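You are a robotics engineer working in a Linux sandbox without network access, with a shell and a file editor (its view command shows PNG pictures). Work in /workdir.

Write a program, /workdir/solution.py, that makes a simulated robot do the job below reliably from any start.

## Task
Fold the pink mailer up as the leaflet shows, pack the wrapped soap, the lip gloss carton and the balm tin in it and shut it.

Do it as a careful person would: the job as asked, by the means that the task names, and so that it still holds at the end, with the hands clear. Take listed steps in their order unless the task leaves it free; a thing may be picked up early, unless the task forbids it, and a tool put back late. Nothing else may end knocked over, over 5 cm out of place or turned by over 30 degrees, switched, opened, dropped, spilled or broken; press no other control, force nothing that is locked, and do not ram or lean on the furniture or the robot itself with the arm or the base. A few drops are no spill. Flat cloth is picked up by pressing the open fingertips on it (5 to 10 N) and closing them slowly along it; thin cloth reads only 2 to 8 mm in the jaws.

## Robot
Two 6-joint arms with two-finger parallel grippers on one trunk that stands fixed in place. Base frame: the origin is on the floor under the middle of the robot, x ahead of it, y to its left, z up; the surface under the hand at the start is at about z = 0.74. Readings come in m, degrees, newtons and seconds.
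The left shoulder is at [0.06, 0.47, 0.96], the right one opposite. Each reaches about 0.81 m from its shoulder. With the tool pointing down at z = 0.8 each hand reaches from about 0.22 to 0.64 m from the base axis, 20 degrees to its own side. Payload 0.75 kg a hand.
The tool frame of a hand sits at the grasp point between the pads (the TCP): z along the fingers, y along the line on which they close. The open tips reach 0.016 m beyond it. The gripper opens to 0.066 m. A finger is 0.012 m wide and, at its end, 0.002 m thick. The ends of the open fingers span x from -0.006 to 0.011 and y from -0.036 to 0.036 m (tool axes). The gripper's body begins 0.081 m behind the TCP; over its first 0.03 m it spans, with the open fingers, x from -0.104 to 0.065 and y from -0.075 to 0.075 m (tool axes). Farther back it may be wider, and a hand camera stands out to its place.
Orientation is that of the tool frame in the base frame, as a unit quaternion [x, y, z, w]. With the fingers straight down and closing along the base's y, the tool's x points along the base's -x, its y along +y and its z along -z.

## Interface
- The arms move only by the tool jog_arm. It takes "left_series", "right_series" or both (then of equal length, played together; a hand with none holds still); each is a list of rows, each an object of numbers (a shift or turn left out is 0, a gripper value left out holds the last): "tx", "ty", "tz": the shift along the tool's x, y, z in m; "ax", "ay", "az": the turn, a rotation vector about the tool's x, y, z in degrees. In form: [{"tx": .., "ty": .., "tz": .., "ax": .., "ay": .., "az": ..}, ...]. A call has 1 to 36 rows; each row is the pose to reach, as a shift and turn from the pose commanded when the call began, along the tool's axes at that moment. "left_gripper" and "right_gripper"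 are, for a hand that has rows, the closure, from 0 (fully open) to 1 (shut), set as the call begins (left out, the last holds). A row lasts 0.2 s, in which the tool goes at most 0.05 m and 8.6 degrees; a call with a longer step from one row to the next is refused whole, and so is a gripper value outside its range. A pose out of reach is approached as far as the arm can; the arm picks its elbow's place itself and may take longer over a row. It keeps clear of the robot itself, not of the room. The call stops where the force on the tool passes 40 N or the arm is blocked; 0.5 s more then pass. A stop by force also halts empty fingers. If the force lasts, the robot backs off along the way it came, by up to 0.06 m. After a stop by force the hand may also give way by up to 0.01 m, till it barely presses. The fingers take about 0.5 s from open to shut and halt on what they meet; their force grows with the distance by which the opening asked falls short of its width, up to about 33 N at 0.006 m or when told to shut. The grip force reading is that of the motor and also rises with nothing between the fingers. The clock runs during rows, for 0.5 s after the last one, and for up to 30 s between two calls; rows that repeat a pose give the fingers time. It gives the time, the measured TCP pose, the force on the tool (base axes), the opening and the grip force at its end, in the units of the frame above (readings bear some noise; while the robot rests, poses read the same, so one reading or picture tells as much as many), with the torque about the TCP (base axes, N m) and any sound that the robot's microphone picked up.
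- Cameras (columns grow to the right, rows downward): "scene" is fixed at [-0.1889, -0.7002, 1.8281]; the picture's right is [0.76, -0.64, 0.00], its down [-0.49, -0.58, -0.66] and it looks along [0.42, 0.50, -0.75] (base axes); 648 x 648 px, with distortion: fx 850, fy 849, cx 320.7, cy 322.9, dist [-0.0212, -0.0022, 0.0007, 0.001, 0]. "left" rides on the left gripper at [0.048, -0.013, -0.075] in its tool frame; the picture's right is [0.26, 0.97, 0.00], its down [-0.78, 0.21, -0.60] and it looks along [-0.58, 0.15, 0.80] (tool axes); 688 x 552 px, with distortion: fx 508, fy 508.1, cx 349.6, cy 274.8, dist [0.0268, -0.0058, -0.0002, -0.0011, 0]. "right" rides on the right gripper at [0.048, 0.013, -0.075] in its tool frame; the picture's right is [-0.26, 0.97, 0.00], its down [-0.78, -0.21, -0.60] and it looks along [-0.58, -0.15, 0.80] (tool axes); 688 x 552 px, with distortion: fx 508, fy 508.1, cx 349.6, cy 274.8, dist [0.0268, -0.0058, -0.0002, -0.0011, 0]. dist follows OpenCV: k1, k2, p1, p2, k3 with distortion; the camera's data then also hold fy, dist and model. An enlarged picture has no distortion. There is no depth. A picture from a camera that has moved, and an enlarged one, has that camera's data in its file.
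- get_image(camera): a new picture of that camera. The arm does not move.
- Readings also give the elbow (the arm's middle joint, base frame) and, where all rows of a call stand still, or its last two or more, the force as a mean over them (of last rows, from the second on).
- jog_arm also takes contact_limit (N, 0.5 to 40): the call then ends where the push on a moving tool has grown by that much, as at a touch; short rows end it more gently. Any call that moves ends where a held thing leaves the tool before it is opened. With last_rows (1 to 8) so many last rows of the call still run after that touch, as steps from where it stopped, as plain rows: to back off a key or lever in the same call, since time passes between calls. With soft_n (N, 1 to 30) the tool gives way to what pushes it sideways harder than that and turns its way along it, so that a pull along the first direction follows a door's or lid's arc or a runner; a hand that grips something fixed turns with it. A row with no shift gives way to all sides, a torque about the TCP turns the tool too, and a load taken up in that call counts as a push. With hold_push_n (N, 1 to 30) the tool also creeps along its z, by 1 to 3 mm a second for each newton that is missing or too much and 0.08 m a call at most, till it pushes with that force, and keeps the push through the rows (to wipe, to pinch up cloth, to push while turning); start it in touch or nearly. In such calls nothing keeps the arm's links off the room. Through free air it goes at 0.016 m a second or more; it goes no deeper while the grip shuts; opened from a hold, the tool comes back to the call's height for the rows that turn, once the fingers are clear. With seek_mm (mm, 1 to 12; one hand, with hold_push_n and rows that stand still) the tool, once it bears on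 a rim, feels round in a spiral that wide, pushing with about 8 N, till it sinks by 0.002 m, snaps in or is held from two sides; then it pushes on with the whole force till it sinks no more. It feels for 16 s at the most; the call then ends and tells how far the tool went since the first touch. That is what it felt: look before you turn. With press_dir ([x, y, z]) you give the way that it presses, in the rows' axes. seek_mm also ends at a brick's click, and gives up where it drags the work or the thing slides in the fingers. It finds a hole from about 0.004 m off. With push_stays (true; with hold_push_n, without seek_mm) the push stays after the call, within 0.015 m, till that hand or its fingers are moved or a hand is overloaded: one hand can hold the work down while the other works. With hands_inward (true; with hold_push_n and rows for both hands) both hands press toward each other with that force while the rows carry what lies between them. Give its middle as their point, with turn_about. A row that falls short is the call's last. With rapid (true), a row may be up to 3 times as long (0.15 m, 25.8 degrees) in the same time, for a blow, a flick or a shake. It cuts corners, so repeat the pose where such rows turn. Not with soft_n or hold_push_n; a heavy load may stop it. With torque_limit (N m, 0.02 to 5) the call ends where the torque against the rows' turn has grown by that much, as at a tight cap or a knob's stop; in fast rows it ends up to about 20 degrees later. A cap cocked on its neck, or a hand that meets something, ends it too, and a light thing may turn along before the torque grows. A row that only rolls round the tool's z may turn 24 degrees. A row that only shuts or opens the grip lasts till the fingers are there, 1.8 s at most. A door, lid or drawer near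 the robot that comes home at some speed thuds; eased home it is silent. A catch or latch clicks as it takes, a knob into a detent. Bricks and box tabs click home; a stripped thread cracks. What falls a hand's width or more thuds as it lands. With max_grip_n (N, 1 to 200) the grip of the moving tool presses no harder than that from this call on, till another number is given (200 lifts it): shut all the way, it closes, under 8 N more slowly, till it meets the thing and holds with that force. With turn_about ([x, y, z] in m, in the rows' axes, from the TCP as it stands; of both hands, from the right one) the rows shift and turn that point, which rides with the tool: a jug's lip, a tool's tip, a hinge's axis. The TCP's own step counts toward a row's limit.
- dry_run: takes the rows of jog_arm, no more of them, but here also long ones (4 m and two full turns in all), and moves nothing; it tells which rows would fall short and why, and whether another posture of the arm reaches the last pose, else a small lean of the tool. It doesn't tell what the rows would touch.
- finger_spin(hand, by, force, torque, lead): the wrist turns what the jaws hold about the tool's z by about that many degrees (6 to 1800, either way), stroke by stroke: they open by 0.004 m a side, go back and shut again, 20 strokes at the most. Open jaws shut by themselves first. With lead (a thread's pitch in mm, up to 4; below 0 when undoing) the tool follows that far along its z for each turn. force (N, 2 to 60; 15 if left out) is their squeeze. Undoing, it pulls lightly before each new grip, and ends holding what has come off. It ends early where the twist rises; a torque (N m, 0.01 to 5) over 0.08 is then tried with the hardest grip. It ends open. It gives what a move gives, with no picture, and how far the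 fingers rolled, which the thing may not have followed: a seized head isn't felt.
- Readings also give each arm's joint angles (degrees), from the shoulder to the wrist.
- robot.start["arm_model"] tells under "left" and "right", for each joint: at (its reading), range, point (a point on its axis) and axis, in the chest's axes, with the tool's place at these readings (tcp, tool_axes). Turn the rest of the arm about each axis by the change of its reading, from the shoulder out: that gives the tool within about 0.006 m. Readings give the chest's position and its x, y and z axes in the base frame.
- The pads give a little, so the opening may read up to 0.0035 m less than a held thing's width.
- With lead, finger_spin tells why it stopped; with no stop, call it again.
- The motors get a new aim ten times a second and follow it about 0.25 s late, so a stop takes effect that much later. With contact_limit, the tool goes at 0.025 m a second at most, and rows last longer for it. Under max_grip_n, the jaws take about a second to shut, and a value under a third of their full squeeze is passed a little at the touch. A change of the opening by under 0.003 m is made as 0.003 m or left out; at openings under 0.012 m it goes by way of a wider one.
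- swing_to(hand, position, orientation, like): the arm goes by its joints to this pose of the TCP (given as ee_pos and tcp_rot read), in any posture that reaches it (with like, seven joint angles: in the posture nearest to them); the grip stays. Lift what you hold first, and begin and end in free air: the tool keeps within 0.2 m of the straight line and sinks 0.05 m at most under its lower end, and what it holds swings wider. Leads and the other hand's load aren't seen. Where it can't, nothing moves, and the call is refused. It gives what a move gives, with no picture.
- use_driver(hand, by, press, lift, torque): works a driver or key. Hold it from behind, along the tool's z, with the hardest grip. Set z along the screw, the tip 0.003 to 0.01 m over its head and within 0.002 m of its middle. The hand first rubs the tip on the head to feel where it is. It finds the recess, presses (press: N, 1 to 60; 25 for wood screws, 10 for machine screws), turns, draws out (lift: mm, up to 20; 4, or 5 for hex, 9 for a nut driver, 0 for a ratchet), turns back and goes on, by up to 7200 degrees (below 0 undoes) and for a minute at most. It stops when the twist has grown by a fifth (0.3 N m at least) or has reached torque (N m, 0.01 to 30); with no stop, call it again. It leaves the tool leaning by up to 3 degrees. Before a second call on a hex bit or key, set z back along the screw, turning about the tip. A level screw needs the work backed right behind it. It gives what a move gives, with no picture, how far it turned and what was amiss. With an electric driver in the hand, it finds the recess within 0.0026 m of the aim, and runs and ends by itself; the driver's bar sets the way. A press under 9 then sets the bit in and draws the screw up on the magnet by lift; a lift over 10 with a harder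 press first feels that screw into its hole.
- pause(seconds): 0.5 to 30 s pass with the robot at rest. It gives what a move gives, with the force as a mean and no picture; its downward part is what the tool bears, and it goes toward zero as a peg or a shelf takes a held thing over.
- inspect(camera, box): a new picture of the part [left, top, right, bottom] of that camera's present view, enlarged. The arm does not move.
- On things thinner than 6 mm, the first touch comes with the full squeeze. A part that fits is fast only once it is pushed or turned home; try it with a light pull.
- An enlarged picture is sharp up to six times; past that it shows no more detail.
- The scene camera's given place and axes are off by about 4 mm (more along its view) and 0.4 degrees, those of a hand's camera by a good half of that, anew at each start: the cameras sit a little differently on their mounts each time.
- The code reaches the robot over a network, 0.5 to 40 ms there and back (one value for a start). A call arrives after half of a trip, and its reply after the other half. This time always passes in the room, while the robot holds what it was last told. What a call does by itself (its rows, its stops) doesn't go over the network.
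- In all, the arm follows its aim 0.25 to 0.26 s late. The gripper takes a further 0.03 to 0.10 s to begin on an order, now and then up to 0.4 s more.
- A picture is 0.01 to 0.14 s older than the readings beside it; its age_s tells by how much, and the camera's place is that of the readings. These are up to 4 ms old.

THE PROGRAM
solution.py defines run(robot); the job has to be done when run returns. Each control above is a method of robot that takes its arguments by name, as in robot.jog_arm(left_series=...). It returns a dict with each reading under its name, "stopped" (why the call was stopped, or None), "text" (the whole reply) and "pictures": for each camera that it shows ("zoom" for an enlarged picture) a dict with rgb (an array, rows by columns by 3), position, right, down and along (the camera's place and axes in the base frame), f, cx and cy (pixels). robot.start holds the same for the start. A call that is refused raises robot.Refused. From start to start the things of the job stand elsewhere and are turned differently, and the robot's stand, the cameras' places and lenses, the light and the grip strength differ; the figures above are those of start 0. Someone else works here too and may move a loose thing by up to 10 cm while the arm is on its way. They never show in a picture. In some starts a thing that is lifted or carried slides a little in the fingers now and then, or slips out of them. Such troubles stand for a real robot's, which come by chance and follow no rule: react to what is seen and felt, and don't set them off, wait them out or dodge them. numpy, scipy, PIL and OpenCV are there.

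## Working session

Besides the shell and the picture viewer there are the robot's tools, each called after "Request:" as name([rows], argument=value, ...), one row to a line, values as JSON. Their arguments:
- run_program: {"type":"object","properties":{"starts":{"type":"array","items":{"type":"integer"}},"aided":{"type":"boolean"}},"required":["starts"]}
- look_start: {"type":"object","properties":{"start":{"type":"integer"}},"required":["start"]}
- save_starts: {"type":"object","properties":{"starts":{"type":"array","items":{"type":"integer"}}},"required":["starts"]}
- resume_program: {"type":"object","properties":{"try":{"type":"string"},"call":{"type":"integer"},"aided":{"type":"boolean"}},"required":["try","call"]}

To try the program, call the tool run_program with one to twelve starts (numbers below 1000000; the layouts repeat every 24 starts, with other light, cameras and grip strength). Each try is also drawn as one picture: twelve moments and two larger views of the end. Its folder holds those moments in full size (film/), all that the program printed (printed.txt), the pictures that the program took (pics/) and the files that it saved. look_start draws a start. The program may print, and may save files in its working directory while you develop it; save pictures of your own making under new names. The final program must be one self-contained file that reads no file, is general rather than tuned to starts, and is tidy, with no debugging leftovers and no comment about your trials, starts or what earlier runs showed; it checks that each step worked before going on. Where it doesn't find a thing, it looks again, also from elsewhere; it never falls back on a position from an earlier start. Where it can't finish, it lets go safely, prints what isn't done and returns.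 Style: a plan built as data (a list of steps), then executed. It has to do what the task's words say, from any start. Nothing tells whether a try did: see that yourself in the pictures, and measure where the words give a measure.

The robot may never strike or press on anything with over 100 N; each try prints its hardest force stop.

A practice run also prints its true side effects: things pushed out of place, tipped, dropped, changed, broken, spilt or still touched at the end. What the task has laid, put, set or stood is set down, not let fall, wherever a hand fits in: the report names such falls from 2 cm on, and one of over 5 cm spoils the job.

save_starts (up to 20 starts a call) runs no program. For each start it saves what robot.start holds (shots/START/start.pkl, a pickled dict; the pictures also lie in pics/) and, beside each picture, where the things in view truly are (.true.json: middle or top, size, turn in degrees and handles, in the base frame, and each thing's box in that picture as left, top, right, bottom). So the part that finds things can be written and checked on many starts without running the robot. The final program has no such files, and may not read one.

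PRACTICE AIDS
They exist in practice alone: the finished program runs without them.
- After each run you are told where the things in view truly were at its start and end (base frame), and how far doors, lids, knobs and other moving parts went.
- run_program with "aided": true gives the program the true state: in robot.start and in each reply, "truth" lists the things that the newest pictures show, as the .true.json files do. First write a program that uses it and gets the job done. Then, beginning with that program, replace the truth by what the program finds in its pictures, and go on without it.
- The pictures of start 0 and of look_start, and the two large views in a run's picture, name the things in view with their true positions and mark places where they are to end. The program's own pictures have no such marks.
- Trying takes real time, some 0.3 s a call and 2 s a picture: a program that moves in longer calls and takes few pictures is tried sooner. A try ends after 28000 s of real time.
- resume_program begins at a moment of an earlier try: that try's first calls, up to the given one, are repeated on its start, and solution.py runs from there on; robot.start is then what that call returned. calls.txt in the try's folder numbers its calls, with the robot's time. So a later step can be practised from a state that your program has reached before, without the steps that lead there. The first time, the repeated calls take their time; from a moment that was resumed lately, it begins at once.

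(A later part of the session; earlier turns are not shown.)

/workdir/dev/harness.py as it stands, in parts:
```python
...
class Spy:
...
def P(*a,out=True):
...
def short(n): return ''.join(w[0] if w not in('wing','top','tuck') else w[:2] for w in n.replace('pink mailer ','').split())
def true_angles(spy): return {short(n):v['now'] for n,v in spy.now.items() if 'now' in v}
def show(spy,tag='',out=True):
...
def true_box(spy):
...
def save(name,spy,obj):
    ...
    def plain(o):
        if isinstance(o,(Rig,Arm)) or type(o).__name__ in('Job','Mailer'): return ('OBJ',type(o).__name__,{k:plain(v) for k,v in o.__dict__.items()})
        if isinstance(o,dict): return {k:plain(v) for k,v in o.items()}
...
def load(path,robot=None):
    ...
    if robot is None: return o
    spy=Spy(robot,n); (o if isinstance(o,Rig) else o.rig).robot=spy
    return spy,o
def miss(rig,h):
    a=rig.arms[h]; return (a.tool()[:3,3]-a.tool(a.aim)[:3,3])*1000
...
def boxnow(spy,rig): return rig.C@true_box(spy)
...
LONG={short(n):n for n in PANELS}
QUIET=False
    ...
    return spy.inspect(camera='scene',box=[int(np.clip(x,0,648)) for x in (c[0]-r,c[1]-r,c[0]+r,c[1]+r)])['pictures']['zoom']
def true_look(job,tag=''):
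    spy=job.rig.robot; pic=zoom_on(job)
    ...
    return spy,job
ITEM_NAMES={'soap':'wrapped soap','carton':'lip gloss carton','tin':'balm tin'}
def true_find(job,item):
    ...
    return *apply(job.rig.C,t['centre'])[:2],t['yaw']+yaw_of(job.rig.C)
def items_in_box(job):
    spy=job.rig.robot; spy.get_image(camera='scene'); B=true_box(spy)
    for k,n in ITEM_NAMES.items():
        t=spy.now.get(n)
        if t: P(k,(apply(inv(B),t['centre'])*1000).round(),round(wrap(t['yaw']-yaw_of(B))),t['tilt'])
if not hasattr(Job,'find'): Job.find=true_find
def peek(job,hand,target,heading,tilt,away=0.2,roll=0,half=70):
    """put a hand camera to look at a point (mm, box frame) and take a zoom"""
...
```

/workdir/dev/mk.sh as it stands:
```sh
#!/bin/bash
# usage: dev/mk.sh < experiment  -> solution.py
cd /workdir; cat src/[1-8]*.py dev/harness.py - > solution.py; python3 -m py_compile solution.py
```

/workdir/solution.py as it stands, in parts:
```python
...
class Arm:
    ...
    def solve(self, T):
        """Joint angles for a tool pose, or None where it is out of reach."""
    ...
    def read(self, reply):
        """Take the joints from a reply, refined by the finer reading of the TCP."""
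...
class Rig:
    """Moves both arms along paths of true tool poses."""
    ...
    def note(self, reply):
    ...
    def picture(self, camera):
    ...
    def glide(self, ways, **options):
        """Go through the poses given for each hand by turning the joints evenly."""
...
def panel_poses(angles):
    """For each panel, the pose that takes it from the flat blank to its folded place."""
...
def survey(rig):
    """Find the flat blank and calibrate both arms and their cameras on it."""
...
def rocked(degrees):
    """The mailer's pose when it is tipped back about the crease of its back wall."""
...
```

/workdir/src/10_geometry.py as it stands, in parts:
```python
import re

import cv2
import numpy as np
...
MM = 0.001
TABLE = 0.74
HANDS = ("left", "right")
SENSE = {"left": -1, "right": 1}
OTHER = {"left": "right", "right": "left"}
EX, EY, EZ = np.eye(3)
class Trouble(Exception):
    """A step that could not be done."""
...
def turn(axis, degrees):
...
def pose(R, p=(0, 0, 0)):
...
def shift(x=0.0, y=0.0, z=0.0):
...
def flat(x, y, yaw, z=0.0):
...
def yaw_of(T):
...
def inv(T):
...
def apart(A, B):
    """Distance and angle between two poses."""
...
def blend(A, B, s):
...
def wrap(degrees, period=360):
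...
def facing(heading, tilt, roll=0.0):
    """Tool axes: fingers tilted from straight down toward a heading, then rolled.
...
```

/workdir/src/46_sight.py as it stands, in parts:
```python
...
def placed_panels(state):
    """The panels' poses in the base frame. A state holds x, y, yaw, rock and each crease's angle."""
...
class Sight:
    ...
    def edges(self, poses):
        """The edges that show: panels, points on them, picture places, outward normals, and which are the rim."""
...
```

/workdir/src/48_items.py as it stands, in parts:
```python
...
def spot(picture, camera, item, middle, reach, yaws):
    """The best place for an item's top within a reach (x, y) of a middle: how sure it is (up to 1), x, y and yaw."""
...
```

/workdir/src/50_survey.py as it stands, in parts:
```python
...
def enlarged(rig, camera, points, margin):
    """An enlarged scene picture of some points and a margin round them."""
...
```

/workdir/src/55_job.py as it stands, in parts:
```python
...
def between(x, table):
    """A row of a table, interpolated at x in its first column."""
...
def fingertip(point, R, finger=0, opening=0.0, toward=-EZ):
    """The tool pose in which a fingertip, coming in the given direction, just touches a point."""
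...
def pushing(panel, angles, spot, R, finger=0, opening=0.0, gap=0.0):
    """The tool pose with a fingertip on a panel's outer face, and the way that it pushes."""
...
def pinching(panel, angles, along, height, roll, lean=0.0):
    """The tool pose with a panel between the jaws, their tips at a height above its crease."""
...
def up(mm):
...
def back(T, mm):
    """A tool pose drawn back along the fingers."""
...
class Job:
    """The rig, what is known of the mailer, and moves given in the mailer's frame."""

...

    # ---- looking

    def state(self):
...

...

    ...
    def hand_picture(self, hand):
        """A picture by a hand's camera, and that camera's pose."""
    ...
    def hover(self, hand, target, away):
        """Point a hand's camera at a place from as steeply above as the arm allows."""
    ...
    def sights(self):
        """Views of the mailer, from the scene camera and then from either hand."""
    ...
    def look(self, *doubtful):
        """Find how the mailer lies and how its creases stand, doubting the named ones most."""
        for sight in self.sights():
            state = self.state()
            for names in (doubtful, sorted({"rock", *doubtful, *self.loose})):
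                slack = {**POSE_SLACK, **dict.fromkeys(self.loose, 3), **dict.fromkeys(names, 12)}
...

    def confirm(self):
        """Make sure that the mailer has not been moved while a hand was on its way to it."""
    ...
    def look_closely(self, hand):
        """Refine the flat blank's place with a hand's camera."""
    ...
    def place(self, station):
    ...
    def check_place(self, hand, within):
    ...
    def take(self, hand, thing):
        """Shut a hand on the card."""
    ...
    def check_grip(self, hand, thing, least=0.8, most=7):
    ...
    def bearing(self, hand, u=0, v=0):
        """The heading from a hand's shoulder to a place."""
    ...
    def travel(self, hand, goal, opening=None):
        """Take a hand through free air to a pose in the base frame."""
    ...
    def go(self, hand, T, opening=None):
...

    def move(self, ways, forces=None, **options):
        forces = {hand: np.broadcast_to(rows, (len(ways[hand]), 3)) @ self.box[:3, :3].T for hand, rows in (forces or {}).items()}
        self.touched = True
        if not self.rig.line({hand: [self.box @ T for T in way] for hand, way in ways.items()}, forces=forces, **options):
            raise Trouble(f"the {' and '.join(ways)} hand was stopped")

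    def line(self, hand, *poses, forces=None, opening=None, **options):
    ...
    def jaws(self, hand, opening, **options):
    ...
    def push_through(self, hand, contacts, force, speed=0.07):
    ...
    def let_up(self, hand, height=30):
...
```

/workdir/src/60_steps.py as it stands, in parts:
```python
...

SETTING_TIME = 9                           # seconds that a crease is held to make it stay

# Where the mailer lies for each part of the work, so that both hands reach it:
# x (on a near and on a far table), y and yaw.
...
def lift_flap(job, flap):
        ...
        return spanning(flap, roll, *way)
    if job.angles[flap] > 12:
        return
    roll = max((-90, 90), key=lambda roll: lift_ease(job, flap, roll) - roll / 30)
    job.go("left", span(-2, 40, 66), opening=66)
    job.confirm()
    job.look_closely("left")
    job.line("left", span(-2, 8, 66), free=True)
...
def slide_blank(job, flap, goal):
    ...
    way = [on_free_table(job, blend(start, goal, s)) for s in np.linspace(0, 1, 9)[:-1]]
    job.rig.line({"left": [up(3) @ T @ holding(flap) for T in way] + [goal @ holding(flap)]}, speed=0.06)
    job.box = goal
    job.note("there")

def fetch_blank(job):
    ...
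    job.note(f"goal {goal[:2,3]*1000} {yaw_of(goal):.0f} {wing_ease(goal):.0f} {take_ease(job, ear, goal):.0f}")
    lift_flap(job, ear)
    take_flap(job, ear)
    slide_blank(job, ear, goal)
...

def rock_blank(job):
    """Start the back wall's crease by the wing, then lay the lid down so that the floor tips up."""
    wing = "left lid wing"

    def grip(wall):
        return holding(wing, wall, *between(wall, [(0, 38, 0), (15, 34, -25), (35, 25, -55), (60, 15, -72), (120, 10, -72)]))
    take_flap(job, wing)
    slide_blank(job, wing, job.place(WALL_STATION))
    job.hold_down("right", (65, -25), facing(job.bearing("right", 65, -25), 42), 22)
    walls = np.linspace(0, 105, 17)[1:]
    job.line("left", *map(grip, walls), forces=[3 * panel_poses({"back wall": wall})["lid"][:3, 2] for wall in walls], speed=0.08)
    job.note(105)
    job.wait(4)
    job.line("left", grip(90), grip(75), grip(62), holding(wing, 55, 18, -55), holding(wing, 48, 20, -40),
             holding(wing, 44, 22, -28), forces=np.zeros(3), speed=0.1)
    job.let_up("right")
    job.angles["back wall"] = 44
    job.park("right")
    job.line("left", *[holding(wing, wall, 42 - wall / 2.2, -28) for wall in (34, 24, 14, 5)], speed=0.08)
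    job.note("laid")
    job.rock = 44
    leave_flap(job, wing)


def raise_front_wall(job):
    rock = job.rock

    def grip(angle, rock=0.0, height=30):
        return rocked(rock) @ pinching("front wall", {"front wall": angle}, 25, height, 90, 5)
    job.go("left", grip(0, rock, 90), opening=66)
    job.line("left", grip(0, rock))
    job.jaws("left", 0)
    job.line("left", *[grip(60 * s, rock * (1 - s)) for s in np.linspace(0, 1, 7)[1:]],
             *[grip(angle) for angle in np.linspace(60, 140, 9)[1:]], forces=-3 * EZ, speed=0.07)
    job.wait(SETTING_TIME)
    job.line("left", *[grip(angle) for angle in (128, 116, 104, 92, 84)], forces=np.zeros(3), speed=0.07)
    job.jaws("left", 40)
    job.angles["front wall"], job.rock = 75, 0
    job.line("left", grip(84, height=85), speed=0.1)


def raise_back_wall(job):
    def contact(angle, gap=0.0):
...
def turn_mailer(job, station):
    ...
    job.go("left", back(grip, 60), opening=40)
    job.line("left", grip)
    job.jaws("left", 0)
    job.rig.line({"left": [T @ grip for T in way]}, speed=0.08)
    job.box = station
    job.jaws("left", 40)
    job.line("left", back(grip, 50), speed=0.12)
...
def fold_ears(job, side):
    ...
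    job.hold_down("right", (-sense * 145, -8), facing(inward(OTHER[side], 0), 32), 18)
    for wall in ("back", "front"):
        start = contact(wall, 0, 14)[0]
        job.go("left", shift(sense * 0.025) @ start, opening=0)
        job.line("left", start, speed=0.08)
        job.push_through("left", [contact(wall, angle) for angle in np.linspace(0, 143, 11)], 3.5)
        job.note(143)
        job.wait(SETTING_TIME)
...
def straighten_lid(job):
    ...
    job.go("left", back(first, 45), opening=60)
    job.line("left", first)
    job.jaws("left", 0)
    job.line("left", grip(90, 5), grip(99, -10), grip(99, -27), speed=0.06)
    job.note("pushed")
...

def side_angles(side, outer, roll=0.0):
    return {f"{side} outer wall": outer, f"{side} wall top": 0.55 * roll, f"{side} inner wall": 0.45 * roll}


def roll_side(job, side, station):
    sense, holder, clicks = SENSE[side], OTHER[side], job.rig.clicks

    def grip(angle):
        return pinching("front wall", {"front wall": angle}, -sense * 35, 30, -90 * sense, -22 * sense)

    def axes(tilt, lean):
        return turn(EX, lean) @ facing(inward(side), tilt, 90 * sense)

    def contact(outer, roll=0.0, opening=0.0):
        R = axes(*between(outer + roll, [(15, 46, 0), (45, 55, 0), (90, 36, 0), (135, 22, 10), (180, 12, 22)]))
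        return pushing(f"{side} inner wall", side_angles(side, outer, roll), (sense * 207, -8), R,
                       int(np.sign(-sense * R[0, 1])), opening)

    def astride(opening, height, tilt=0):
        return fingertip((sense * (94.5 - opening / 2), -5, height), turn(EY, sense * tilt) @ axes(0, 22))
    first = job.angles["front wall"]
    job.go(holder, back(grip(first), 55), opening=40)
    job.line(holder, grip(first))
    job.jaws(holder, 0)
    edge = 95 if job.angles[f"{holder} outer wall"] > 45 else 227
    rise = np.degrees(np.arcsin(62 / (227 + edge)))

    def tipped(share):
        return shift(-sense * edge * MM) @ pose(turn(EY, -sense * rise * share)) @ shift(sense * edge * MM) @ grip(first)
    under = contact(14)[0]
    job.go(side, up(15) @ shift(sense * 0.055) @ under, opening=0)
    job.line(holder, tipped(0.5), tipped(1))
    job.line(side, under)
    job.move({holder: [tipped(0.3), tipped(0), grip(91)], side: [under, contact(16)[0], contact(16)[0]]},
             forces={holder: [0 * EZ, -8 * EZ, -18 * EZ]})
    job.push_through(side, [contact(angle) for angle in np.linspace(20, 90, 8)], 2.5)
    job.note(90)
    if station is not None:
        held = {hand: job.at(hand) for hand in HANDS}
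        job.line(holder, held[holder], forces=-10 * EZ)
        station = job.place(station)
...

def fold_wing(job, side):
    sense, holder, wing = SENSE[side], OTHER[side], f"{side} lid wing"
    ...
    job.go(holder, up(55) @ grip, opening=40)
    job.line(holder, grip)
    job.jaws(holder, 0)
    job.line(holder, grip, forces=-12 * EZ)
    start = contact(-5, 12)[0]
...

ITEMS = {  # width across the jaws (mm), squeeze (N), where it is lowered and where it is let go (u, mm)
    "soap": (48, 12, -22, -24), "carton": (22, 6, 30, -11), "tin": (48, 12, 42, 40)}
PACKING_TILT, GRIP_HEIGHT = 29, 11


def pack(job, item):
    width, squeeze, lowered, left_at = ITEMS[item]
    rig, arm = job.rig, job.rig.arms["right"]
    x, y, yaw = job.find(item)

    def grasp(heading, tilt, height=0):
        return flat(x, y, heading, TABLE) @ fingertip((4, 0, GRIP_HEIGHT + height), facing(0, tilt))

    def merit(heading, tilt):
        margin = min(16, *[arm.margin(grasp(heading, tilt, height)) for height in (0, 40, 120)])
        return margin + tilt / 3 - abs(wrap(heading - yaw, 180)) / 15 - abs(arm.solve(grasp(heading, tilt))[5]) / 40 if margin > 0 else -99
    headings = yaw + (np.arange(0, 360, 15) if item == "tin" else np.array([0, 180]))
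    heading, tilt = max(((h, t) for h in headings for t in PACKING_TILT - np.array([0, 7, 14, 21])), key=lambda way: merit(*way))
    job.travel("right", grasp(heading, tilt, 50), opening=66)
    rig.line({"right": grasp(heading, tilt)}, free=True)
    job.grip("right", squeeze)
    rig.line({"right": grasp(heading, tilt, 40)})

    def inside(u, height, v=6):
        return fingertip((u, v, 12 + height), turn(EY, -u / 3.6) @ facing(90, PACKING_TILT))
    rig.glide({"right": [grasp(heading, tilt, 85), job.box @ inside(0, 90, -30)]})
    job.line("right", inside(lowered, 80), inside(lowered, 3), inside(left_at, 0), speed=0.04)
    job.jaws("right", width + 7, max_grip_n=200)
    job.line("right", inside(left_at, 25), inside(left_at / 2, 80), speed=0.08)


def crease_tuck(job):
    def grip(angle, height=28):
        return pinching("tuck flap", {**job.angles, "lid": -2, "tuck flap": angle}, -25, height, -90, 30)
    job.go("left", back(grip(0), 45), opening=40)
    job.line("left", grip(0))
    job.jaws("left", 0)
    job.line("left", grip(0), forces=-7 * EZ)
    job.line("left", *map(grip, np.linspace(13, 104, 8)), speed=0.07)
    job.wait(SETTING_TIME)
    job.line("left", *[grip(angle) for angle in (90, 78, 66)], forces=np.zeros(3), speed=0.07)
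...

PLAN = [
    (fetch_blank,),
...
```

```bash
cd /workdir; cp -r src /tmp/src_backup_a; python3 - <<'EOF'
import re
p='src/60_steps.py'; s=open(p).read()
def rep(a,b,n=1):
    global s
    assert s.count(a)>=1,a
    if n==1: assert s.count(a)==1,(a,s.count(a))
    s=s.replace(a,b)
rep('''    if job.angles[flap] > 12:
        return
    roll =''','''    roll =''')
rep('''    job.confirm()
    job.look_closely("left")''','''    job.look_closely("left")''')
rep('''    lift_flap(job, ear)
''','''    if job.angles[ear] < 12:
        lift_flap(job, ear)
''')
rep('''    job.rig.line({"left": [up(3) @ T @ holding(flap) for T in way] + [goal @ holding(flap)]}, speed=0.06)
    job.box = goal
''','''    job.carry({"left": holding(flap)}, [up(3) @ T for T in way] + [goal], speed=0.06)
    job.check_grip("left", flap)
''')
a=s.index('def rock_blank'); b=s.index('def raise_back_wall')
s=s[:a]+'''def rock_blank(job):
    """Start the back wall's crease by the wing, then lay the lid down so that the floor tips up."""
    wing = "left lid wing"

    def grip(wall):
        return holding(wing, wall, *between(wall, [(0, 38, 0), (15, 34, -25), (35, 25, -55), (60, 15, -72), (120, 10, -72)]))
    first = job.angles["back wall"]
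    if first < 12:
        take_flap(job, wing)
        slide_blank(job, wing, job.place(WALL_STATION))
    else:
        start = holding(wing, first, job.angles[wing], -28)
        job.go("left", back(start, 45), opening=50)
        job.line("left", start)
        job.take("left", wing)
    job.hold_down("right", (65, -25), facing(job.bearing("right", 65, -25), 42), 22)
    walls = np.linspace(first, 105, 17)[1:]
    job.line("left", *map(grip, walls), forces=[3 * panel_poses({"back wall": wall})["lid"][:3, 2] for wall in walls], speed=0.08)
    job.note(105)
    job.wait(4)
    job.line("left", grip(90), grip(75), grip(62), holding(wing, 55, 18, -55), holding(wing, 48, 20, -40),
             holding(wing, 44, 22, -28), forces=np.zeros(3), speed=0.1)
    job.angles["back wall"] = 44
    job.let_up("right")
    job.park("right")
    job.check_grip("left", wing)
    job.line("left", *[holding(wing, wall, 42 - wall / 2.2, -28) for wall in (34, 24, 14, 5)], speed=0.08)
    job.note("laid")
    job.rock = 44
    leave_flap(job, wing)


def raise_front_wall(job):
    def grip(angle, rock=0.0, height=30):
        return rocked(rock) @ pinching("front wall", {"front wall": angle}, 25, height, 90, 5)
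    first, rock = job.angles["front wall"], job.rock
    job.go("left", grip(first, rock, 90), opening=66)
    job.line("left", grip(first, rock))
    job.take("left", "front wall")
    job.line("left", *[grip(first + (60 - first) * s, rock * (1 - s)) for s in np.linspace(0, 1, 7)[1:]],
             *[grip(angle) for angle in np.linspace(60, 140, 9)[1:]], forces=-3 * EZ, speed=0.07)
    job.angles["front wall"], job.rock = 75, 0.0
    job.wait(SETTING_TIME)
    job.line("left", *[grip(angle) for angle in (128, 116, 104, 92, 84)], forces=np.zeros(3), speed=0.07)
    job.jaws("left", 40)
    job.line("left", grip(84, height=85), speed=0.1)


'''+s[b:]
rep('''    job.line("left", grip)
    job.jaws("left", 0)
    job.rig.line({"left": [T @ grip for T in way]}, speed=0.08)
    job.box = station
''','''    job.line("left", grip)
    job.take("left", "front wall")
    job.carry({"left": grip}, way, speed=0.08)
''')
rep('''    for wall in ("back", "front"):
        start = contact(wall, 0, 14)[0]
''','''    for wall in ("back", "front"):
        first = job.angles[f"{side} {wall} ear"]
        if first > EAR_FOLDED:
            continue
        start = contact(wall, 0, 14)[0]
''')
rep('''    job.line("left", first)
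    job.jaws("left", 0)
''','''    job.line("left", first)
    job.take("left", "left lid wing")
''')
a=s.index('def side_angles'); b=s.index('def fold_wing')
s=s[:a]+'''def side_angles(side, outer, roll=0.0):
    return {f"{side} outer wall": outer, f"{side} wall top": 0.55 * roll, f"{side} inner wall": 0.45 * roll}


def side_axes(side, tilt, lean):
    return turn(EX, lean) @ facing(inward(side), tilt, 90 * SENSE[side])


def side_contact(side, outer, roll=0.0, opening=0.0, gap=0.0):
    """The inner fingertip on a side's flap, with its outer wall raised and its inner wall rolled by these angles."""
    R = side_axes(side, *between(outer + roll, [(15, 46, 0), (45, 55, 0), (90, 36, 0), (135, 22, 10), (180, 12, 22)]))
    return pushing(f"{side} inner wall", side_angles(side, outer, roll), (SENSE[side] * 207, -8), R,
                   int(np.sign(-SENSE[side] * R[0, 1])), opening, gap)


def steadying(side, angle):
    """The other hand's grip on the front wall while a side is folded."""
    return pinching("front wall", {"front wall": angle}, -SENSE[side] * 35, 30, -90 * SENSE[side], -22 * SENSE[side])


def get_under_side(job, side):
    """Tip the mailer by its front wall, and put the fingers under the side's flap."""
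    sense, holder, held = SENSE[side], OTHER[side], job.at(OTHER[side])
    edge = 95 if holder in job.locked else 227
    rise = np.degrees(np.arcsin(62 / (227 + edge)))

    def tipped(share):
        return shift(-sense * edge * MM) @ pose(turn(EY, -sense * rise * share)) @ shift(sense * edge * MM) @ held
    under, lifting = side_contact(side, 14)[0], side_contact(side, 16)[0]
    job.go(side, up(15) @ shift(sense * 0.055) @ under, opening=0)
    job.line(holder, tipped(0.5), tipped(1))
    job.line(side, under)
    job.move({holder: [tipped(0.3), held, steadying(side, 91)], side: [under, lifting, lifting]},
             forces={holder: [0 * EZ, -8 * EZ, -18 * EZ]})


def press_tabs(job, side):
    """Astride the rolled wall, squeeze and rock it until its tabs click; tell whether they did."""
    sense, clicks = SENSE[side], job.rig.clicks

    def astride(opening, height, tilt=0):
        return fingertip((sense * (94.5 - opening / 2), -5, height), turn(EY, sense * tilt) @ side_axes(side, 0, 22))
    for _ in range(3):
        for opening, height in ((46, 42), (36, 38), (26, 35), (17, 35)):
            job.line(side, astride(opening, height), opening=opening, forces=-2 * EZ, wait=1)
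        job.line(side, astride(9, 35, 4), opening=0, max_grip_n=14, forces=np.zeros(3), wait=5)
        job.note('comb')
        for tilt in (-9, 4) * 4:
            if job.rig.clicks == clicks:
                job.jaws(side, 0, max_grip_n=200 if tilt < 0 else 8)
                job.line(side, astride(9, 33, tilt), forces=-11 * EZ, speed=0.01, wait=4)
                job.note(tilt)
        job.line(side, astride(9, 33), forces=np.zeros(3), opening=26, max_grip_n=200, wait=2)
        if job.rig.clicks > clicks:
            break
    job.line(side, back(astride(9, 33), 55), speed=0.1)
    return job.rig.clicks > clicks


def roll_side(job, side):
    """Raise a side's outer wall and roll its inner wall over the ears."""
    holder, first = OTHER[side], steadying(side, job.angles["front wall"])
    outer, roll = job.angles[f"{side} outer wall"], job.angles[f"{side} wall top"] + job.angles[f"{side} inner wall"]
    job.go(holder, back(first, 55), opening=40)
    job.line(holder, first)
    job.take(holder, "front wall")
    if outer < 20:
        get_under_side(job, side)
    else:
        job.line(holder, steadying(side, 91), forces=-18 * EZ)
        job.go(side, side_contact(side, outer, roll, gap=25)[0], opening=0)
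    job.push_through(side, [side_contact(side, angle, roll) for angle in np.linspace(max(outer, 20), 90, 8)], 2.5)
    job.angles.update(side_angles(side, 55, roll))
    job.note(90)
    if not lies_at(ROLL_STATION)(job):
        job.line(holder, job.at(holder), forces=-10 * EZ)
        job.carry({hand: job.at(hand) for hand in HANDS}, [blend(job.box, job.place(ROLL_STATION), s) for s in (0.25, 0.5, 0.75, 1)])
        job.line(holder, job.at(holder), forces=-18 * EZ)
    for opening in (22, 44, 66):
        job.line(side, side_contact(side, 90, max(roll, opening / 4), opening)[0], opening=opening)
    job.push_through(side, [side_contact(side, 90, max(roll, angle), 66) for angle in (30, 45, 60, 75, 90, 100)], 6)
    job.note(100)
    job.line(side, side_contact(side, 90, 115, 56)[0], opening=56)
    job.angles.update(side_angles(side, 80, 110))
    if press_tabs(job, side):
        job.lock(side)
    job.line(holder, steadying(side, 90), forces=np.zeros(3))
    job.jaws(holder, 30)
    job.line(holder, back(steadying(side, 90), 55), speed=0.12)


'''+s[b:]
rep('''    job.line(holder, grip)
    job.jaws(holder, 0)
''','''    job.line(holder, grip)
    job.take(holder, "front wall")
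''')
a=s.index('ITEMS = {'); b=s.index('def crease_tuck')
s=s[:a]+'''ITEMS = {  # width across the jaws (mm), squeeze (N), where it is lowered and where it is let go (u, mm)
    "soap": (48, 12, -22, -24), "carton": (22, 6, 30, -11), "tin": (48, 12, 42, 40)}
PACKING_TILT, GRIP_HEIGHT = 29, 11


def item_views(job):
    """Pictures of the board and the table round it, from the scene camera and then from the right hand's."""
    corners = np.array([(x, y, BOARD_TOP) for x in (0.22, 0.68) for y in (-0.5, 0.03)])
    yield enlarged(job.rig, job.camera, corners, 0.02), job.camera
    for x, y in ((0.42, -0.22), (0.33, -0.12), (0.52, -0.15), (0.45, -0.38)):
        yield job.hover("right", np.array([x, y, BOARD_TOP]), 0.33)


def find_item(job, item):
    """An item's place and yaw outside the mailer."""
    best = (0,)
    for view in item_views(job):
        best = max(best, spot(*view, item, np.array([0.45, -0.24, BOARD_TOP + ITEM_HEIGHT]), (0.26, 0.3), range(0, 180, 6)))
        job.note(f"found {item} {np.array(best) * (100, 1000, 1000, 1)}")
        if best[0] > 0.74:
            break
    if best[0] < 0.6:
        raise Trouble(f"the {item} was not found")
    return best[1:]


def pick_item(job, item):
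    """Close in on an item under the hand's camera, grip it and lift it."""
    width, squeeze = ITEMS[item][:2]
    rig, arm = job.rig, job.rig.arms["right"]
    x, y, yaw = find_item(job, item)

    def grasp(heading, tilt):
        return flat(x, y, heading, TABLE) @ fingertip((4, 0, GRIP_HEIGHT), facing(0, tilt))

    def merit(heading, tilt):
        T = grasp(heading, tilt)
        margin = min(16, *map(arm.margin, (T, back(T, 70), up(85) @ T)))
        return margin + tilt / 3 - abs(wrap(heading - yaw, 180)) / 15 - abs(arm.solve(T)[5]) / 40 if margin > 0 else -99
    headings = yaw + (np.arange(0, 360, 15) if item == "tin" else np.array([0, 180]))
    heading, tilt = max(((h, t) for h in headings for t in PACKING_TILT - np.array([0, 7, 14, 21])), key=lambda way: merit(*way))
    job.travel("right", back(grasp(heading, tilt), 70), opening=66)
    for away in (35, 0):
        turns = (0, *range(-16, 17, 2))
        sure, x, y, turned = spot(*job.hand_picture("right"), item, np.array([x, y, BOARD_TOP + ITEM_HEIGHT]), (0.03, 0.03), np.add(heading, turns))
        job.note(f"close {item} {sure:.2f} {x*1000:.0f} {y*1000:.0f} {turned:.0f}")
        if sure < 0.6:
            raise Trouble(f"the {item} is no longer where it was")
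        heading = turned
        job.reach_through("right", back(grasp(heading, tilt), 35), back(grasp(heading, tilt), away), free=True)
    job.check_place("right", 7)
    job.grip("right", squeeze)
    job.note("gripped")
    job.check_grip("right", item, width - 7, width + 5)
    job.reach_through("right", up(30) @ grasp(heading, tilt))
    job.check_grip("right", item, width - 7, width + 5)
    return up(85) @ grasp(heading, tilt)


def pack(job, item):
    width, _, lowered, left_at = ITEMS[item]

    def inside(u, height, v=6):
        return fingertip((u, v, 12 + height), turn(EY, -u / 3.6) @ facing(90, PACKING_TILT))
    job.rig.glide({"right": [pick_item(job, item), job.box @ inside(0, 90, -30)]})
    job.check_grip("right", item, width - 7, width + 5)
    job.line("right", inside(lowered, 80), inside(lowered, 3), inside(left_at, 0), speed=0.04)
    job.note("lowered")
    job.jaws("right", width + 7, max_grip_n=200)
    job.line("right", inside(left_at, 25), inside(left_at / 2, 80), speed=0.08)
    job.packed[item] = True
    job.dev_packed(item)  # dev


'''+s[b:]
rep('''    job.line("left", grip(0))
    job.jaws("left", 0)
''','''    job.line("left", grip(0))
    job.take("left", "tuck flap")
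''')
s=s[:s.index('PLAN = [')].rstrip()+'\n'
rep('''SETTING_TIME = 9                           # seconds that a crease is held to make it stay
''','''SETTING_TIME = 9                           # seconds that a crease is held to make it stay
EAR_FOLDED = 62
''')
open(p,'w').write(s)

p='src/55_job.py'; s=open(p).read()
rep('''    def move(self, ways, forces=None, **options):
        forces = {hand: np.broadcast_to(rows, (len(ways[hand]), 3)) @ self.box[:3, :3].T for hand, rows in (forces or {}).items()}
        self.touched = True
''','''    def reach_through(self, hand, *poses, **options):
        """Go straight through poses in the base frame."""
        if not self.rig.line({hand: poses}, **options):
            raise Trouble(f"the {hand} hand was stopped")

    def carry(self, grips, way, **options):
        """Take the mailer through poses, with hands that hold it as given."""
        self.move({hand: [inv(self.box) @ T @ grip for T in way] for hand, grip in grips.items()}, **options)
        self.box = way[-1]

    def move(self, ways, forces=None, **options):
        forces = {hand: np.broadcast_to(rows, (len(ways[hand]), 3)) @ self.box[:3, :3].T for hand, rows in (forces or {}).items()}
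        self.touched = True
''')
rep('''    # ---- looking
''','''    def lock(self, side):
        """A side has clicked home, which fixes its walls and ears."""
        fixed = {f"{side} {name}": angle for name, angle in (
            ("outer wall", 90), ("wall top", 90), ("inner wall", 90), ("front ear", 90), ("back ear", 90))}
        self.angles.update(fixed, **{"front wall": 87, "back wall": 88})
        self.loose -= set(fixed)
        self.locked.add(side)

    # ---- looking
''')
rep('''        for sight in self.sights():
            state = self.state()
''','''        doubtful = [name for name in doubtful if name.split()[0] not in self.locked or name in self.loose]
        for sight in self.sights():
            state = self.state()
''')
open(p,'w').write(s)

open('src/70_plan.py','w').write('''

# ---------------------------------------------------------------- the plan

Step = namedtuple("Step", "action arguments check watched", defaults=((), None, ()))
ATTEMPTS = 4


def bent(least, *names):
    """A check that creases stand at more than an angle, and the creases to watch for it."""
    return lambda job: min(job.angles[name] for name in names) > least, names


def lies_at(station):
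    def check(job):
        distance, angle = apart(job.box, job.place(station))
        return distance < 0.025 and angle < 8
    return check


def turning(station):
    return Step(turn_mailer, (station,), lies_at(station))


def ear_steps(side):
    return [turning(EAR_STATION[side]), Step(fold_ears, (side,), *bent(EAR_FOLDED, f"{side} front ear", f"{side} back ear"))]


def rolling(side):
    return Step(roll_side, (side,), lambda job: side in job.locked, tuple(side_angles(side, 0)))


def packing_steps(item):
    return [turning(PACKING_STATION), Step(pack, (item,), lambda job: item in job.packed)]


PLAN = [
    ("raise the front wall", [
        Step(fetch_blank),
        Step(lift_flap, ("left lid wing",), lambda job: job.angles["left lid wing"] + job.angles["back wall"] > 9, ("left lid wing",)),
        Step(rock_blank, (), lambda job: job.rock + job.angles["front wall"] > 28, ("rock", "back wall")),
        Step(raise_front_wall, (), lambda job: job.angles["front wall"] > 60 and not job.rock, ("front wall",))]),
    ("raise the back wall", [turning(WALL_STATION), Step(raise_back_wall, (), *bent(68, "back wall"))]),
    ("fold the right ears in", ear_steps("right")),
    ("fold the left ears in", ear_steps("left")),
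    ("straighten the lid", [turning(EAR_STATION["left"]), Step(straighten_lid, (), None, ("left lid wing",))]),
    ("roll the right side", [rolling("right")]),
    ("roll the left side", [turning(ROLL_STATION), rolling("left")]),
    ("fold the lid's left wing", [turning(ROLL_STATION), Step(fold_wing, ("left",), *bent(70, "left lid wing"))]),
    ("fold the lid's right wing", [turning(ROLL_STATION), Step(fold_wing, ("right",), *bent(70, "right lid wing"))]),
    ("pack the soap", packing_steps("soap")),
    ("pack the lip gloss carton", packing_steps("carton")),
    ("pack the balm tin", packing_steps("tin")),
    ("shut the lid", [
        turning(PACKING_STATION),
        Step(crease_tuck, (), *bent(45, "tuck flap")),
        Step(shut_lid, (), *bent(84, "lid"))]),
]


def work_through(job, steps):
    """Do a stage's steps, from after the last one whose outcome is already there, and check each."""
    done = [k + 1 for k, step in enumerate(steps) if step.check and step.check(job)]
    for step in steps[max(done, default=0):]:
        job.touched = False
        step.action(job, *step.arguments)
        job.park(*HANDS)
        job.look(*step.watched)
        job.note(f"{step.action.__name__} done")
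        if step.check and not step.check(job):
            raise Trouble(f"{step.action.__name__.replace('_', ' ')} did not come out right")


def do_stage(job, steps):
    """Work through a stage; after trouble, let go, look and take up from what is seen."""
    for attempt in range(ATTEMPTS):
        try:
            if attempt:
                job.let_go()
                job.look(*[name for step in steps for name in step.watched])
            return work_through(job, steps)
        except Trouble as trouble:
            print(f"Trouble: {trouble}.")
            job.note(f"TROUBLE {trouble}")
    raise Trouble("it failed again and again")


def run(robot):
    job, left_to_do = None, list(PLAN)
    try:
        rig = Rig(robot)
        job = Job(rig, *survey(rig))
        while left_to_do:
            do_stage(job, left_to_do[0][1])
            left_to_do.pop(0)
        print("The mailer is folded, packed and shut.")
    except (Trouble, robot.Refused) as trouble:
        print(f"Stopped, as {trouble}. Not done: {', '.join(name for name, _ in left_to_do)}.")
        if job:
            job.let_go()
''')
p='src/10_geometry.py'; s=open(p).read()
rep('import re\n','import re\nfrom collections import namedtuple\n')
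open(p,'w').write(s)

p='dev/harness.py'; s=open(p).read()
a=s.index('def true_look'); b=s.index('ITEM_NAMES=')
s=s[:a]+'''_look=Job.look
def draw_seen(job,name):
    sight,state=job.seen; img=sight.picture['rgb'][:,:,::-1].copy()
    _,_,at,_,rim=sight.edges(sight.seeing@placed_panels(state))
    for p,r in zip(at,rim): cv2.circle(img,(int(p[0]),int(p[1])),1,(0,255,0) if r else (255,0,0),-1)
    cv2.imwrite(name,img)
def logged_look(job,*doubtful):
    spy=job.rig.robot; before=job.state(); import time; t0=time.process_time()
    try: _look(job,*doubtful)
    finally:
        if spy is not None:
            sight,state=job.seen; draw_seen(job,f'seen_{spy.n:04d}.jpg')
            pickle.dump(dict(pic={k:v for k,v in sight.picture.items() if k not in('pink','hue','light')},free=sight.free.astype(np.uint8),camera=inv(sight.seeing),before=before,after=state,doubtful=doubtful,loose=set(job.loose),C=job.rig.C,truth=spy.now),open(f'look_{spy.n:04d}.pkl','wb'))
            m=spy.now.get('pink mailer'); e=''
            if m:
                d=inv(job.box)@boxnow(spy,job.rig); e=f"err({d[0,3]*1000:.0f},{d[1,3]*1000:.0f},{yaw_of(d):.1f}) rock {job.rock:.0f}/{m['tilt']} "
                e+=' '.join(f"{n}={job.angles[LONG[n]]:.0f}/{v:.0f}" for n,v in sorted(true_angles(spy).items()) if abs(job.angles[LONG[n]]-v)>4 or LONG[n] in doubtful)
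            else: e=' '.join(f"{short(n)}={state[n]:.0f}" for n in doubtful)
            P(f'#{spy.n} LOOK {sight.share[0]:.2f} {time.process_time()-t0:.0f}s at({state["x"]*1000:.0f},{state["y"]*1000:.0f},{state["yaw"]:.0f})',e,out=not QUIET)
Job.look=logged_look
def run_stages(spy,job,first=0,last=99):
    try:
        for k,(name,steps) in list(enumerate(PLAN))[first:last]:
            do_stage(job,steps); save(str(k+1),spy,job)
    except Trouble as e:
        P('GAVE UP',k,name,spy.n,e); job.let_go()
    items_in_box(job); show(spy,'end')
def begin(robot):
    spy=Spy(robot); rig=Rig(spy); B,camera=survey(rig)
    if 'pink mailer' in spy.now: rig.C=B@inv(true_box(spy)); P('cal',rig.cal[0],round(rig.cal[1],2),(B[:3,3]-true_box(spy)[:3,3])*1000,B[:2,3]*1000,round(yaw_of(B)),out=not QUIET)
    else: rig.C=np.eye(4)
    job=Job(rig,B,camera); job.scene0={k:v for k,v in spy.start['pictures']['scene'].items() if k not in('pink','hue','light')}; save('0',spy,job)
    return spy,job
def dev_packed(job,item):
    spy=job.rig.robot
    if spy is None: return
    pic,cam=job.hand_picture('right')
    pickle.dump(dict(pic=pic,camera=cam,box=job.box,C=job.rig.C,truth=spy.now),open(f'packed_{item}_{spy.n}.pkl','wb'))
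    items_in_box(job,out=False)
Job.dev_packed=dev_packed
'''+s[b:]
rep('''def items_in_box(job):
    spy=job.rig.robot; spy.get_image(camera='scene'); B=true_box(spy)''','''def items_in_box(job,out=True):
    spy=job.rig.robot; spy.get_image(camera='scene')
    if 'pink mailer' not in spy.now: return
    B=true_box(spy)''')
rep('''round(wrap(t['yaw']-yaw_of(B))),t['tilt'])''','''round(wrap(t['yaw']-yaw_of(B))),t['tilt'],out=out)''')
rep('''if not hasattr(Job,'find'): Job.find=true_find
''','')
rep('''return ('OBJ',type(o).__name__,{k:plain(v) for k,v in o.__dict__.items()})''','''return ('OBJ',type(o).__name__,{k:plain(v) for k,v in o.__dict__.items() if k!='seen'})''')
rep('''    spy=Spy(robot,n); (o if isinstance(o,Rig) else o.rig).robot=spy
''','''    spy=Spy(robot,n); (o if isinstance(o,Rig) else o.rig).robot=spy
    spy.start=dict(spy.start,pictures={'scene':o.scene0})
''')
open(p,'w').write(s)
EOF
cat > /tmp/full.py <<'EOF'
def run(robot):
    global QUIET; QUIET=True
    spy,job=begin(robot)
    run_stages(spy,job)
EOF
dev/mk.sh < /tmp/full.py; python3 -m pyflakes solution.py 2>/dev/null | head
```

```text
(no output)
```

Request:
run_program(starts=[3], aided=true)

```text
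start 3: the program ran to its end; ended at 976 s after 435 calls; force stops 0; side effects: none; picture: runs/076_start3/film.png
truly, at the start (base frame, m): pink mailer middle [0.409, 0.287, 0.741], turned -56.0 degrees; wrapped soap middle [0.451, -0.255, 0.755], turned 170.0 degrees; pink mailer inside top [0.413, 0.29, 0.743], turned -56.0 degrees; lip gloss carton middle [0.465, -0.171, 0.755], turned 170.0 degrees; balm tin middle [0.478, -0.092, 0.754], turned 170.0 degrees; pink mailer right outer wall middle [0.48, 0.184, 0.741], turned to -0.0 degrees (shut 90.0, open 0.0); pink mailer right front ear middle [0.401, 0.141, 0.741], turned to -0.0 degrees (shut 90.0, open 0.0); pink mailer front wall middle [0.335, 0.236, 0.741], turned to 0.0 degrees (shut 90.0, open 0.0); pink mailer right wall top middle [0.5, 0.156, 0.741], turned to 0.0 degrees (shut 90.0, open 0.0); pink mailer right inner wall middle [0.519, 0.127, 0.741], turned to 0.0 degrees (shut 90.0, open 0.0); pink mailer right back ear middle [0.549, 0.242, 0.741], turned to 0.0 degrees (shut 90.0, open 0.0); pink mailer back wall middle [0.484, 0.339, 0.741], turned to -0.0 degrees (shut 90.0, open 0.0); pink mailer left front ear middle [0.27, 0.333, 0.741], turned to -0.0 degrees (shut 90.0, open 0.0); pink mailer left outer wall middle [0.339, 0.391, 0.741], turned to -0.0 degrees (shut 90.0, open 0.0); project board middle [0.465, -0.171, 0.743], turned 170.0 degrees; pink mailer left back ear middle [0.417, 0.434, 0.741], turned to 0.0 degrees (shut 90.0, open 0.0)
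truly, at the end (base frame, m): pink mailer middle [0.368, 0.101, 0.741], turned -26.0 degrees; pillow mist middle [0.486, -0.62, 0.786], turned -90.0 degrees; pink mailer left back ear middle [0.302, 0.17, 0.771], turned to 89.5 degrees (shut 90.0, open 0.0); project board middle [0.465, -0.171, 0.743], turned 170.0 degrees; pink mailer left wall top middle [0.288, 0.141, 0.805], turned to 80.8 degrees (shut 90.0, open 0.0); pink mailer left outer wall middle [0.285, 0.143, 0.773], turned to 89.6 degrees (shut 90.0, open 0.0); pink mailer left lid wing middle [0.295, 0.138, 0.779], turned to 90.3 degrees (shut 90.0, open 0.0); pink mailer back wall middle [0.394, 0.153, 0.773], turned to 91.1 degrees (shut 90.0, open 0.0); pink mailer left inner wall middle [0.291, 0.14, 0.775], turned to 98.4 degrees (shut 90.0, open 0.0); pink mailer lid middle [0.368, 0.101, 0.802], turned to 91.2 degrees (shut 90.0, open 0.0); pink mailer left front ear middle [0.273, 0.112, 0.772], turned to 89.5 degrees (shut 90.0, open 0.0)
truly, parts that move: pink mailer right outer wall turns from 90 (shut) to 0 (open) degrees: -0 at the start, -0.1 to 90.5 on the way, 89.6 at the end; pink mailer right front ear turns from 90 (shut) to 0 (open) degrees: -0 at the start, -4.1 to 146.6 on the way, 89.5 at the end; pink mailer front wall turns from 90 (shut) to 0 (open) degrees: 0 at the start, 0 to 137.6 on the way, 89.2 at the end; pink mailer right wall top turns from 90 (shut) to 0 (open) degrees: 0 at the start, 0 to 98.6 on the way, 79.9 at the end; pink mailer right inner wall turns from 90 (shut) to 0 (open) degrees: 0 at the start, 0 to 106.4 on the way, 99.4 at the end; pink mailer right back ear turns from 90 (shut) to 0 (open) degrees: 0 at the start, -21.5 to 146.4 on the way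, 89.5 at the end; pink mailer back wall turns from 90 (shut) to 0 (open) degrees: -0 at the start, -0 to 145.5 on the way, 91.1 at the end; pink mailer left front ear turns from 90 (shut) to 0 (open) degrees: -0 at the start, -4.1 to 151.4 on the way, 89.5 at the end
Trouble: the carton is no longer where it was.
Trouble: the carton is no longer where it was.
soap [-47.   6.  12.] -91 0
carton [-8.  6. 12.] -91 0
tin [44.  4. 11.] -100 0
#435 end ([0.368, 0.101, 0.741], -26.0, 0) bw=91 l=91 lbe=90 lfe=90 liw=98 llwi=90 low=90 lwto=81
```

```bash
cd /workdir; grep -v 'hardest\|NOTE' runs/076_start3/log.txt | grep 'LOOK\|found\|close\|TROUBLE\|STOP\|gripped\|lowered\|cal\|^soap\|^tin\|^carton' | cut -c1-200; ls runs/076_start3 | head -80
```

```text
cal 12 0.38 [12.5 -6.2 -0.1] [421.8 280.9] -57
#36 LOOK 0.96 0s at(421,281,-57) err(0,0,0.0) rock 0/0 
#54 LOOK 0.95 1s at(423,280,-57) err(0,0,-0.2) rock 0/0 llwi=16/18
#59 gripped l:m[ 1 -1  2] op2 r:m[-1 -4  1] op66 box(2,0,-1,z2,t1) llwi=37
#74 LOOK 0.91 1s at(396,185,-45) err(0,15,-0.2) rock 44/44 bw=41/44
#85 LOOK 0.94 1s at(397,183,-44) err(0,-1,0.2) rock 0/0 tuf=-4/0
#100 LOOK 0.95 1s at(394,180,-44) err(0,-1,0.1) rock 0/0 bw=83/84
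#110 LOOK 0.85 0s at(398,223,88) err(-0,1,-0.0) rock 0/0 
#131 LOOK 0.75 1s at(398,222,88) err(-0,1,-0.2) rock 0/0 l=6/0 rbe=82/87 rfe=87/87
#141 LOOK 0.88 1s at(407,223,-95) err(1,-0,-0.3) rock 0/0 
#164 LOOK 0.91 1s at(406,222,-95) err(1,-0,-0.5) rock 0/0 lbe=86/86 lfe=93/90
#181 LOOK 1.00 1s at(401,222,-94) err(1,-0,-0.5) rock 0/0 llwi=-6/-5
STOP 200 stopped in row 3 (right hand): the held thing left the tool; the commanded pose is now the
STOP 204 stopped in row 2 (right hand): the held thing left the tool; the commanded pose is now the
STOP 228 stopped in row 3 (right hand): the held thing left the tool; the commanded pose is now the
#246 LOOK 0.88 0s at(390,111,-88) err(1,-2,-0.4) rock 0/0 
STOP 262 stopped in row 3 (left hand): the held thing left the tool; the commanded pose is now the 
STOP 266 stopped in row 3 (left hand): the held thing left the tool; the commanded pose is now the 
#289 LOOK 0.86 1s at(391,111,-88) err(1,-3,-0.1) rock 0/0 liw=90/98 low=90/90 lwto=90/81
#306 LOOK 0.85 1s at(389,111,-88) err(1,-2,0.0) rock 0/0 liw=90/98 llwi=92/91 lwto=90/81
#323 LOOK 0.91 1s at(391,111,-88) err(1,-3,0.1) rock 0/0 liw=90/98 lwto=90/81
#332 LOOK 0.92 1s at(382,101,-27) err(-2,-1,-0.2) rock 0/0 l=-7/-1 liw=90/98 lwto=90/81 tuf=5/0
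#333 found soap [  92.6  452.9 -260.4  168. ] l:m[-1  0 -0] op40 r:m[-1 -3  1] op0 box(-2,-1,-0,z0,t0) 
#335 close soap 0.66 453 -260 348 l:m[-1  0 -1] op40 r:m[ 1 -0  1] op66 box(-2,-1,-0,z0,t0) 
#337 close soap 0.69 452 -260 348 l:m[-1  0 -1] op40 r:m[-0  0 -1] op66 box(-2,-1,-0,z0,t0) 
#340 gripped l:m[-1 -0 -2] op40 r:m[ 1  2 -0] op48 box(-2,-1,-0,z0,t0) 
#343 lowered l:m[-1 -0 -2] op40 r:m[-2  1  1] op48 box(-2,-1,-0,z0,t0) 
soap [-26.   7.  12.] -89 0
carton [ 206. -207.   15.] -164 0
tin [ 183. -131.   14.] -164 0
#349 LOOK 0.92 1s at(382,101,-27) err(-2,-1,-0.1) rock 0/0 bw=93/89 l=-8/-1 liw=90/98 lwto=90/81 tuf=6/0
#350 found carton [  89.7  470.4 -178.9  168. ] l:m[-1 -0 -3] op40 r:m[ 1  1 -0] op55 box(-2,-1,-0,z0,t0) 
#352 close carton 0.59 470 -178 348 l:m[-1 -0 -3] op40 r:m[ 0 -0 -0] op66 box(-2,-1,-0,z0,t0) 
#352 TROUBLE the carton is no longer where it was l:m[-1 -0 -3] op40 r:m[ 0 -0 -0] op66 box(-2,-1,-0,z0,t0) 
#356 LOOK 0.93 1s at(382,101,-27) err(-2,-1,-0.2) rock 0/0 bw=94/89 l=-9/-1 liw=90/98 lwto=90/81 tuf=6/0
#357 found carton [  89.5  470.4 -178.9  168. ] l:m[-1 -0 -3] op40 r:m[0 0 0] op66 box(-2,-1,-0,z0,t0) 
#359 close carton 0.60 469 -177 348 l:m[-1 -0 -3] op40 r:m[ 0 -1 -1] op66 box(-2,-1,-0,z0,t0) 
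#359 TROUBLE the carton is no longer where it was l:m[-1 -0 -3] op40 r:m[ 0 -1 -1] op66 box(-2,-1,-0,z0,t0) 
#363 LOOK 0.92 1s at(382,101,-27) err(-2,-1,-0.1) rock 0/0 bw=94/89 l=-9/-1 liw=90/98 lwto=90/81 tuf=6/0
#364 found carton [  88.8  470.4 -178.9  168. ] l:m[-1 -0 -3] op40 r:m[0 0 0] op66 box(-2,-1,-0,z0,t0) 
#366 close carton 0.61 469 -177 348 l:m[-1 -0 -3] op40 r:m[-1 -1 -0] op66 box(-2,-1,-0,z0,t0) 
#368 close carton 0.65 468 -177 348 l:m[-1 -0 -3] op40 r:m[-0  0  0] op66 box(-2,-1,-0,z0,t0) 
#372 gripped l:m[-1 -0 -3] op40 r:m[2 2 0] op21 box(-2,-1,-0,z0,t0) 
#375 lowered l:m[-1 -0 -3] op40 r:m[4 2 5] op21 box(-5,-1,-0,z0,t0) 
soap [-47.   6.  12.] -91 0
carton [-3.  5. 12.] -89 0
tin [ 187. -130.   14.] -164 0
#381 LOOK 0.92 1s at(379,103,-27) err(-2,-2,-0.1) rock 0/0 bw=94/89 l=-9/-1 liw=90/98 lwto=90/81 tuf=7/0
#382 found tin [  91.6  484.9 -100.4    0. ] l:m[-1 -0 -3] op40 r:m[ 1  2 -0] op29 box(-2,-2,-0,z0,t0) 
#384 close tin 0.90 482 -99 0 l:m[-1 -0 -4] op40 r:m[-1 -1  1] op66 box(-2,-2,-0,z0,t0) 
#386 close tin 0.90 482 -99 0 l:m[-1 -0 -4] op40 r:m[ 1 -1 -0] op66 box(-2,-2,-0,z0,t0) 
#389 gripped l:m[-1 -0 -4] op40 r:m[1 2 0] op46 box(-2,-2,-0,z0,t0) 
#392 lowered l:m[-1 -0 -4] op40 r:m[1 0 2] op46 box(-2,-2,-0,z0,t0) 
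soap [-46.   6.  12.] -91 0
carton [-7.  6. 12.] -90 0
tin [44.  5. 11.] -100 0
#398 LOOK 0.92 1s at(379,102,-27) err(-2,-2,-0.1) rock 0/0 bw=94/89 l=-10/-1 liw=90/98 lwto=90/81 tuf=7/0
#410 LOOK 0.90 1s at(380,102,-27) err(-2,-2,-0.5) rock 0/0 bw=95/90 l=-6/1 liw=90/98 lwto=90/81 tuf=62/59
STOP 417 stopped in row 3 (left hand): the held thing left the tool; the commanded pose is now the 
#434 LOOK 0.94 1s at(379,96,-28) err(-2,-1,0.2) rock 0/0 l=92/91 liw=90/98 lwto=90/81
soap [-47.   6.  12.] -91 0
carton [-8.  6. 12.] -91 0
tin [44.  4. 11.] -100 0
calls.txt
ck_0.pkl
ck_1.pkl
ck_10.pkl
ck_11.pkl
ck_12.pkl
ck_13.pkl
ck_2.pkl
ck_3.pkl
ck_4.pkl
ck_5.pkl
ck_6.pkl
ck_7.pkl
ck_8.pkl
ck_9.pkl
film
film.png
log.txt
look_0036.pkl
look_0054.pkl
look_0074.pkl
look_0085.pkl
look_0100.pkl
look_0110.pkl
look_0131.pkl
look_0141.pkl
look_0164.pkl
look_0181.pkl
look_0246.pkl
look_0289.pkl
look_0306.pkl
look_0323.pkl
look_0332.pkl
look_0349.pkl
look_0356.pkl
look_0363.pkl
look_0381.pkl
look_0398.pkl
look_0410.pkl
look_0434.pkl
packed_carton_378.pkl
packed_soap_346.pkl
packed_tin_395.pkl
pics
printed.txt
seen_0036.jpg
seen_0054.jpg
seen_0074.jpg
seen_0085.jpg
seen_0100.jpg
seen_0110.jpg
seen_0131.jpg
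seen_0141.jpg
seen_0164.jpg
seen_0181.jpg
seen_0246.jpg
seen_0289.jpg
seen_0306.jpg
seen_0323.jpg
seen_0332.jpg
seen_0349.jpg
seen_0356.jpg
seen_0363.jpg
seen_0381.jpg
seen_0398.jpg
seen_0410.jpg
seen_0434.jpg
solution.py
```

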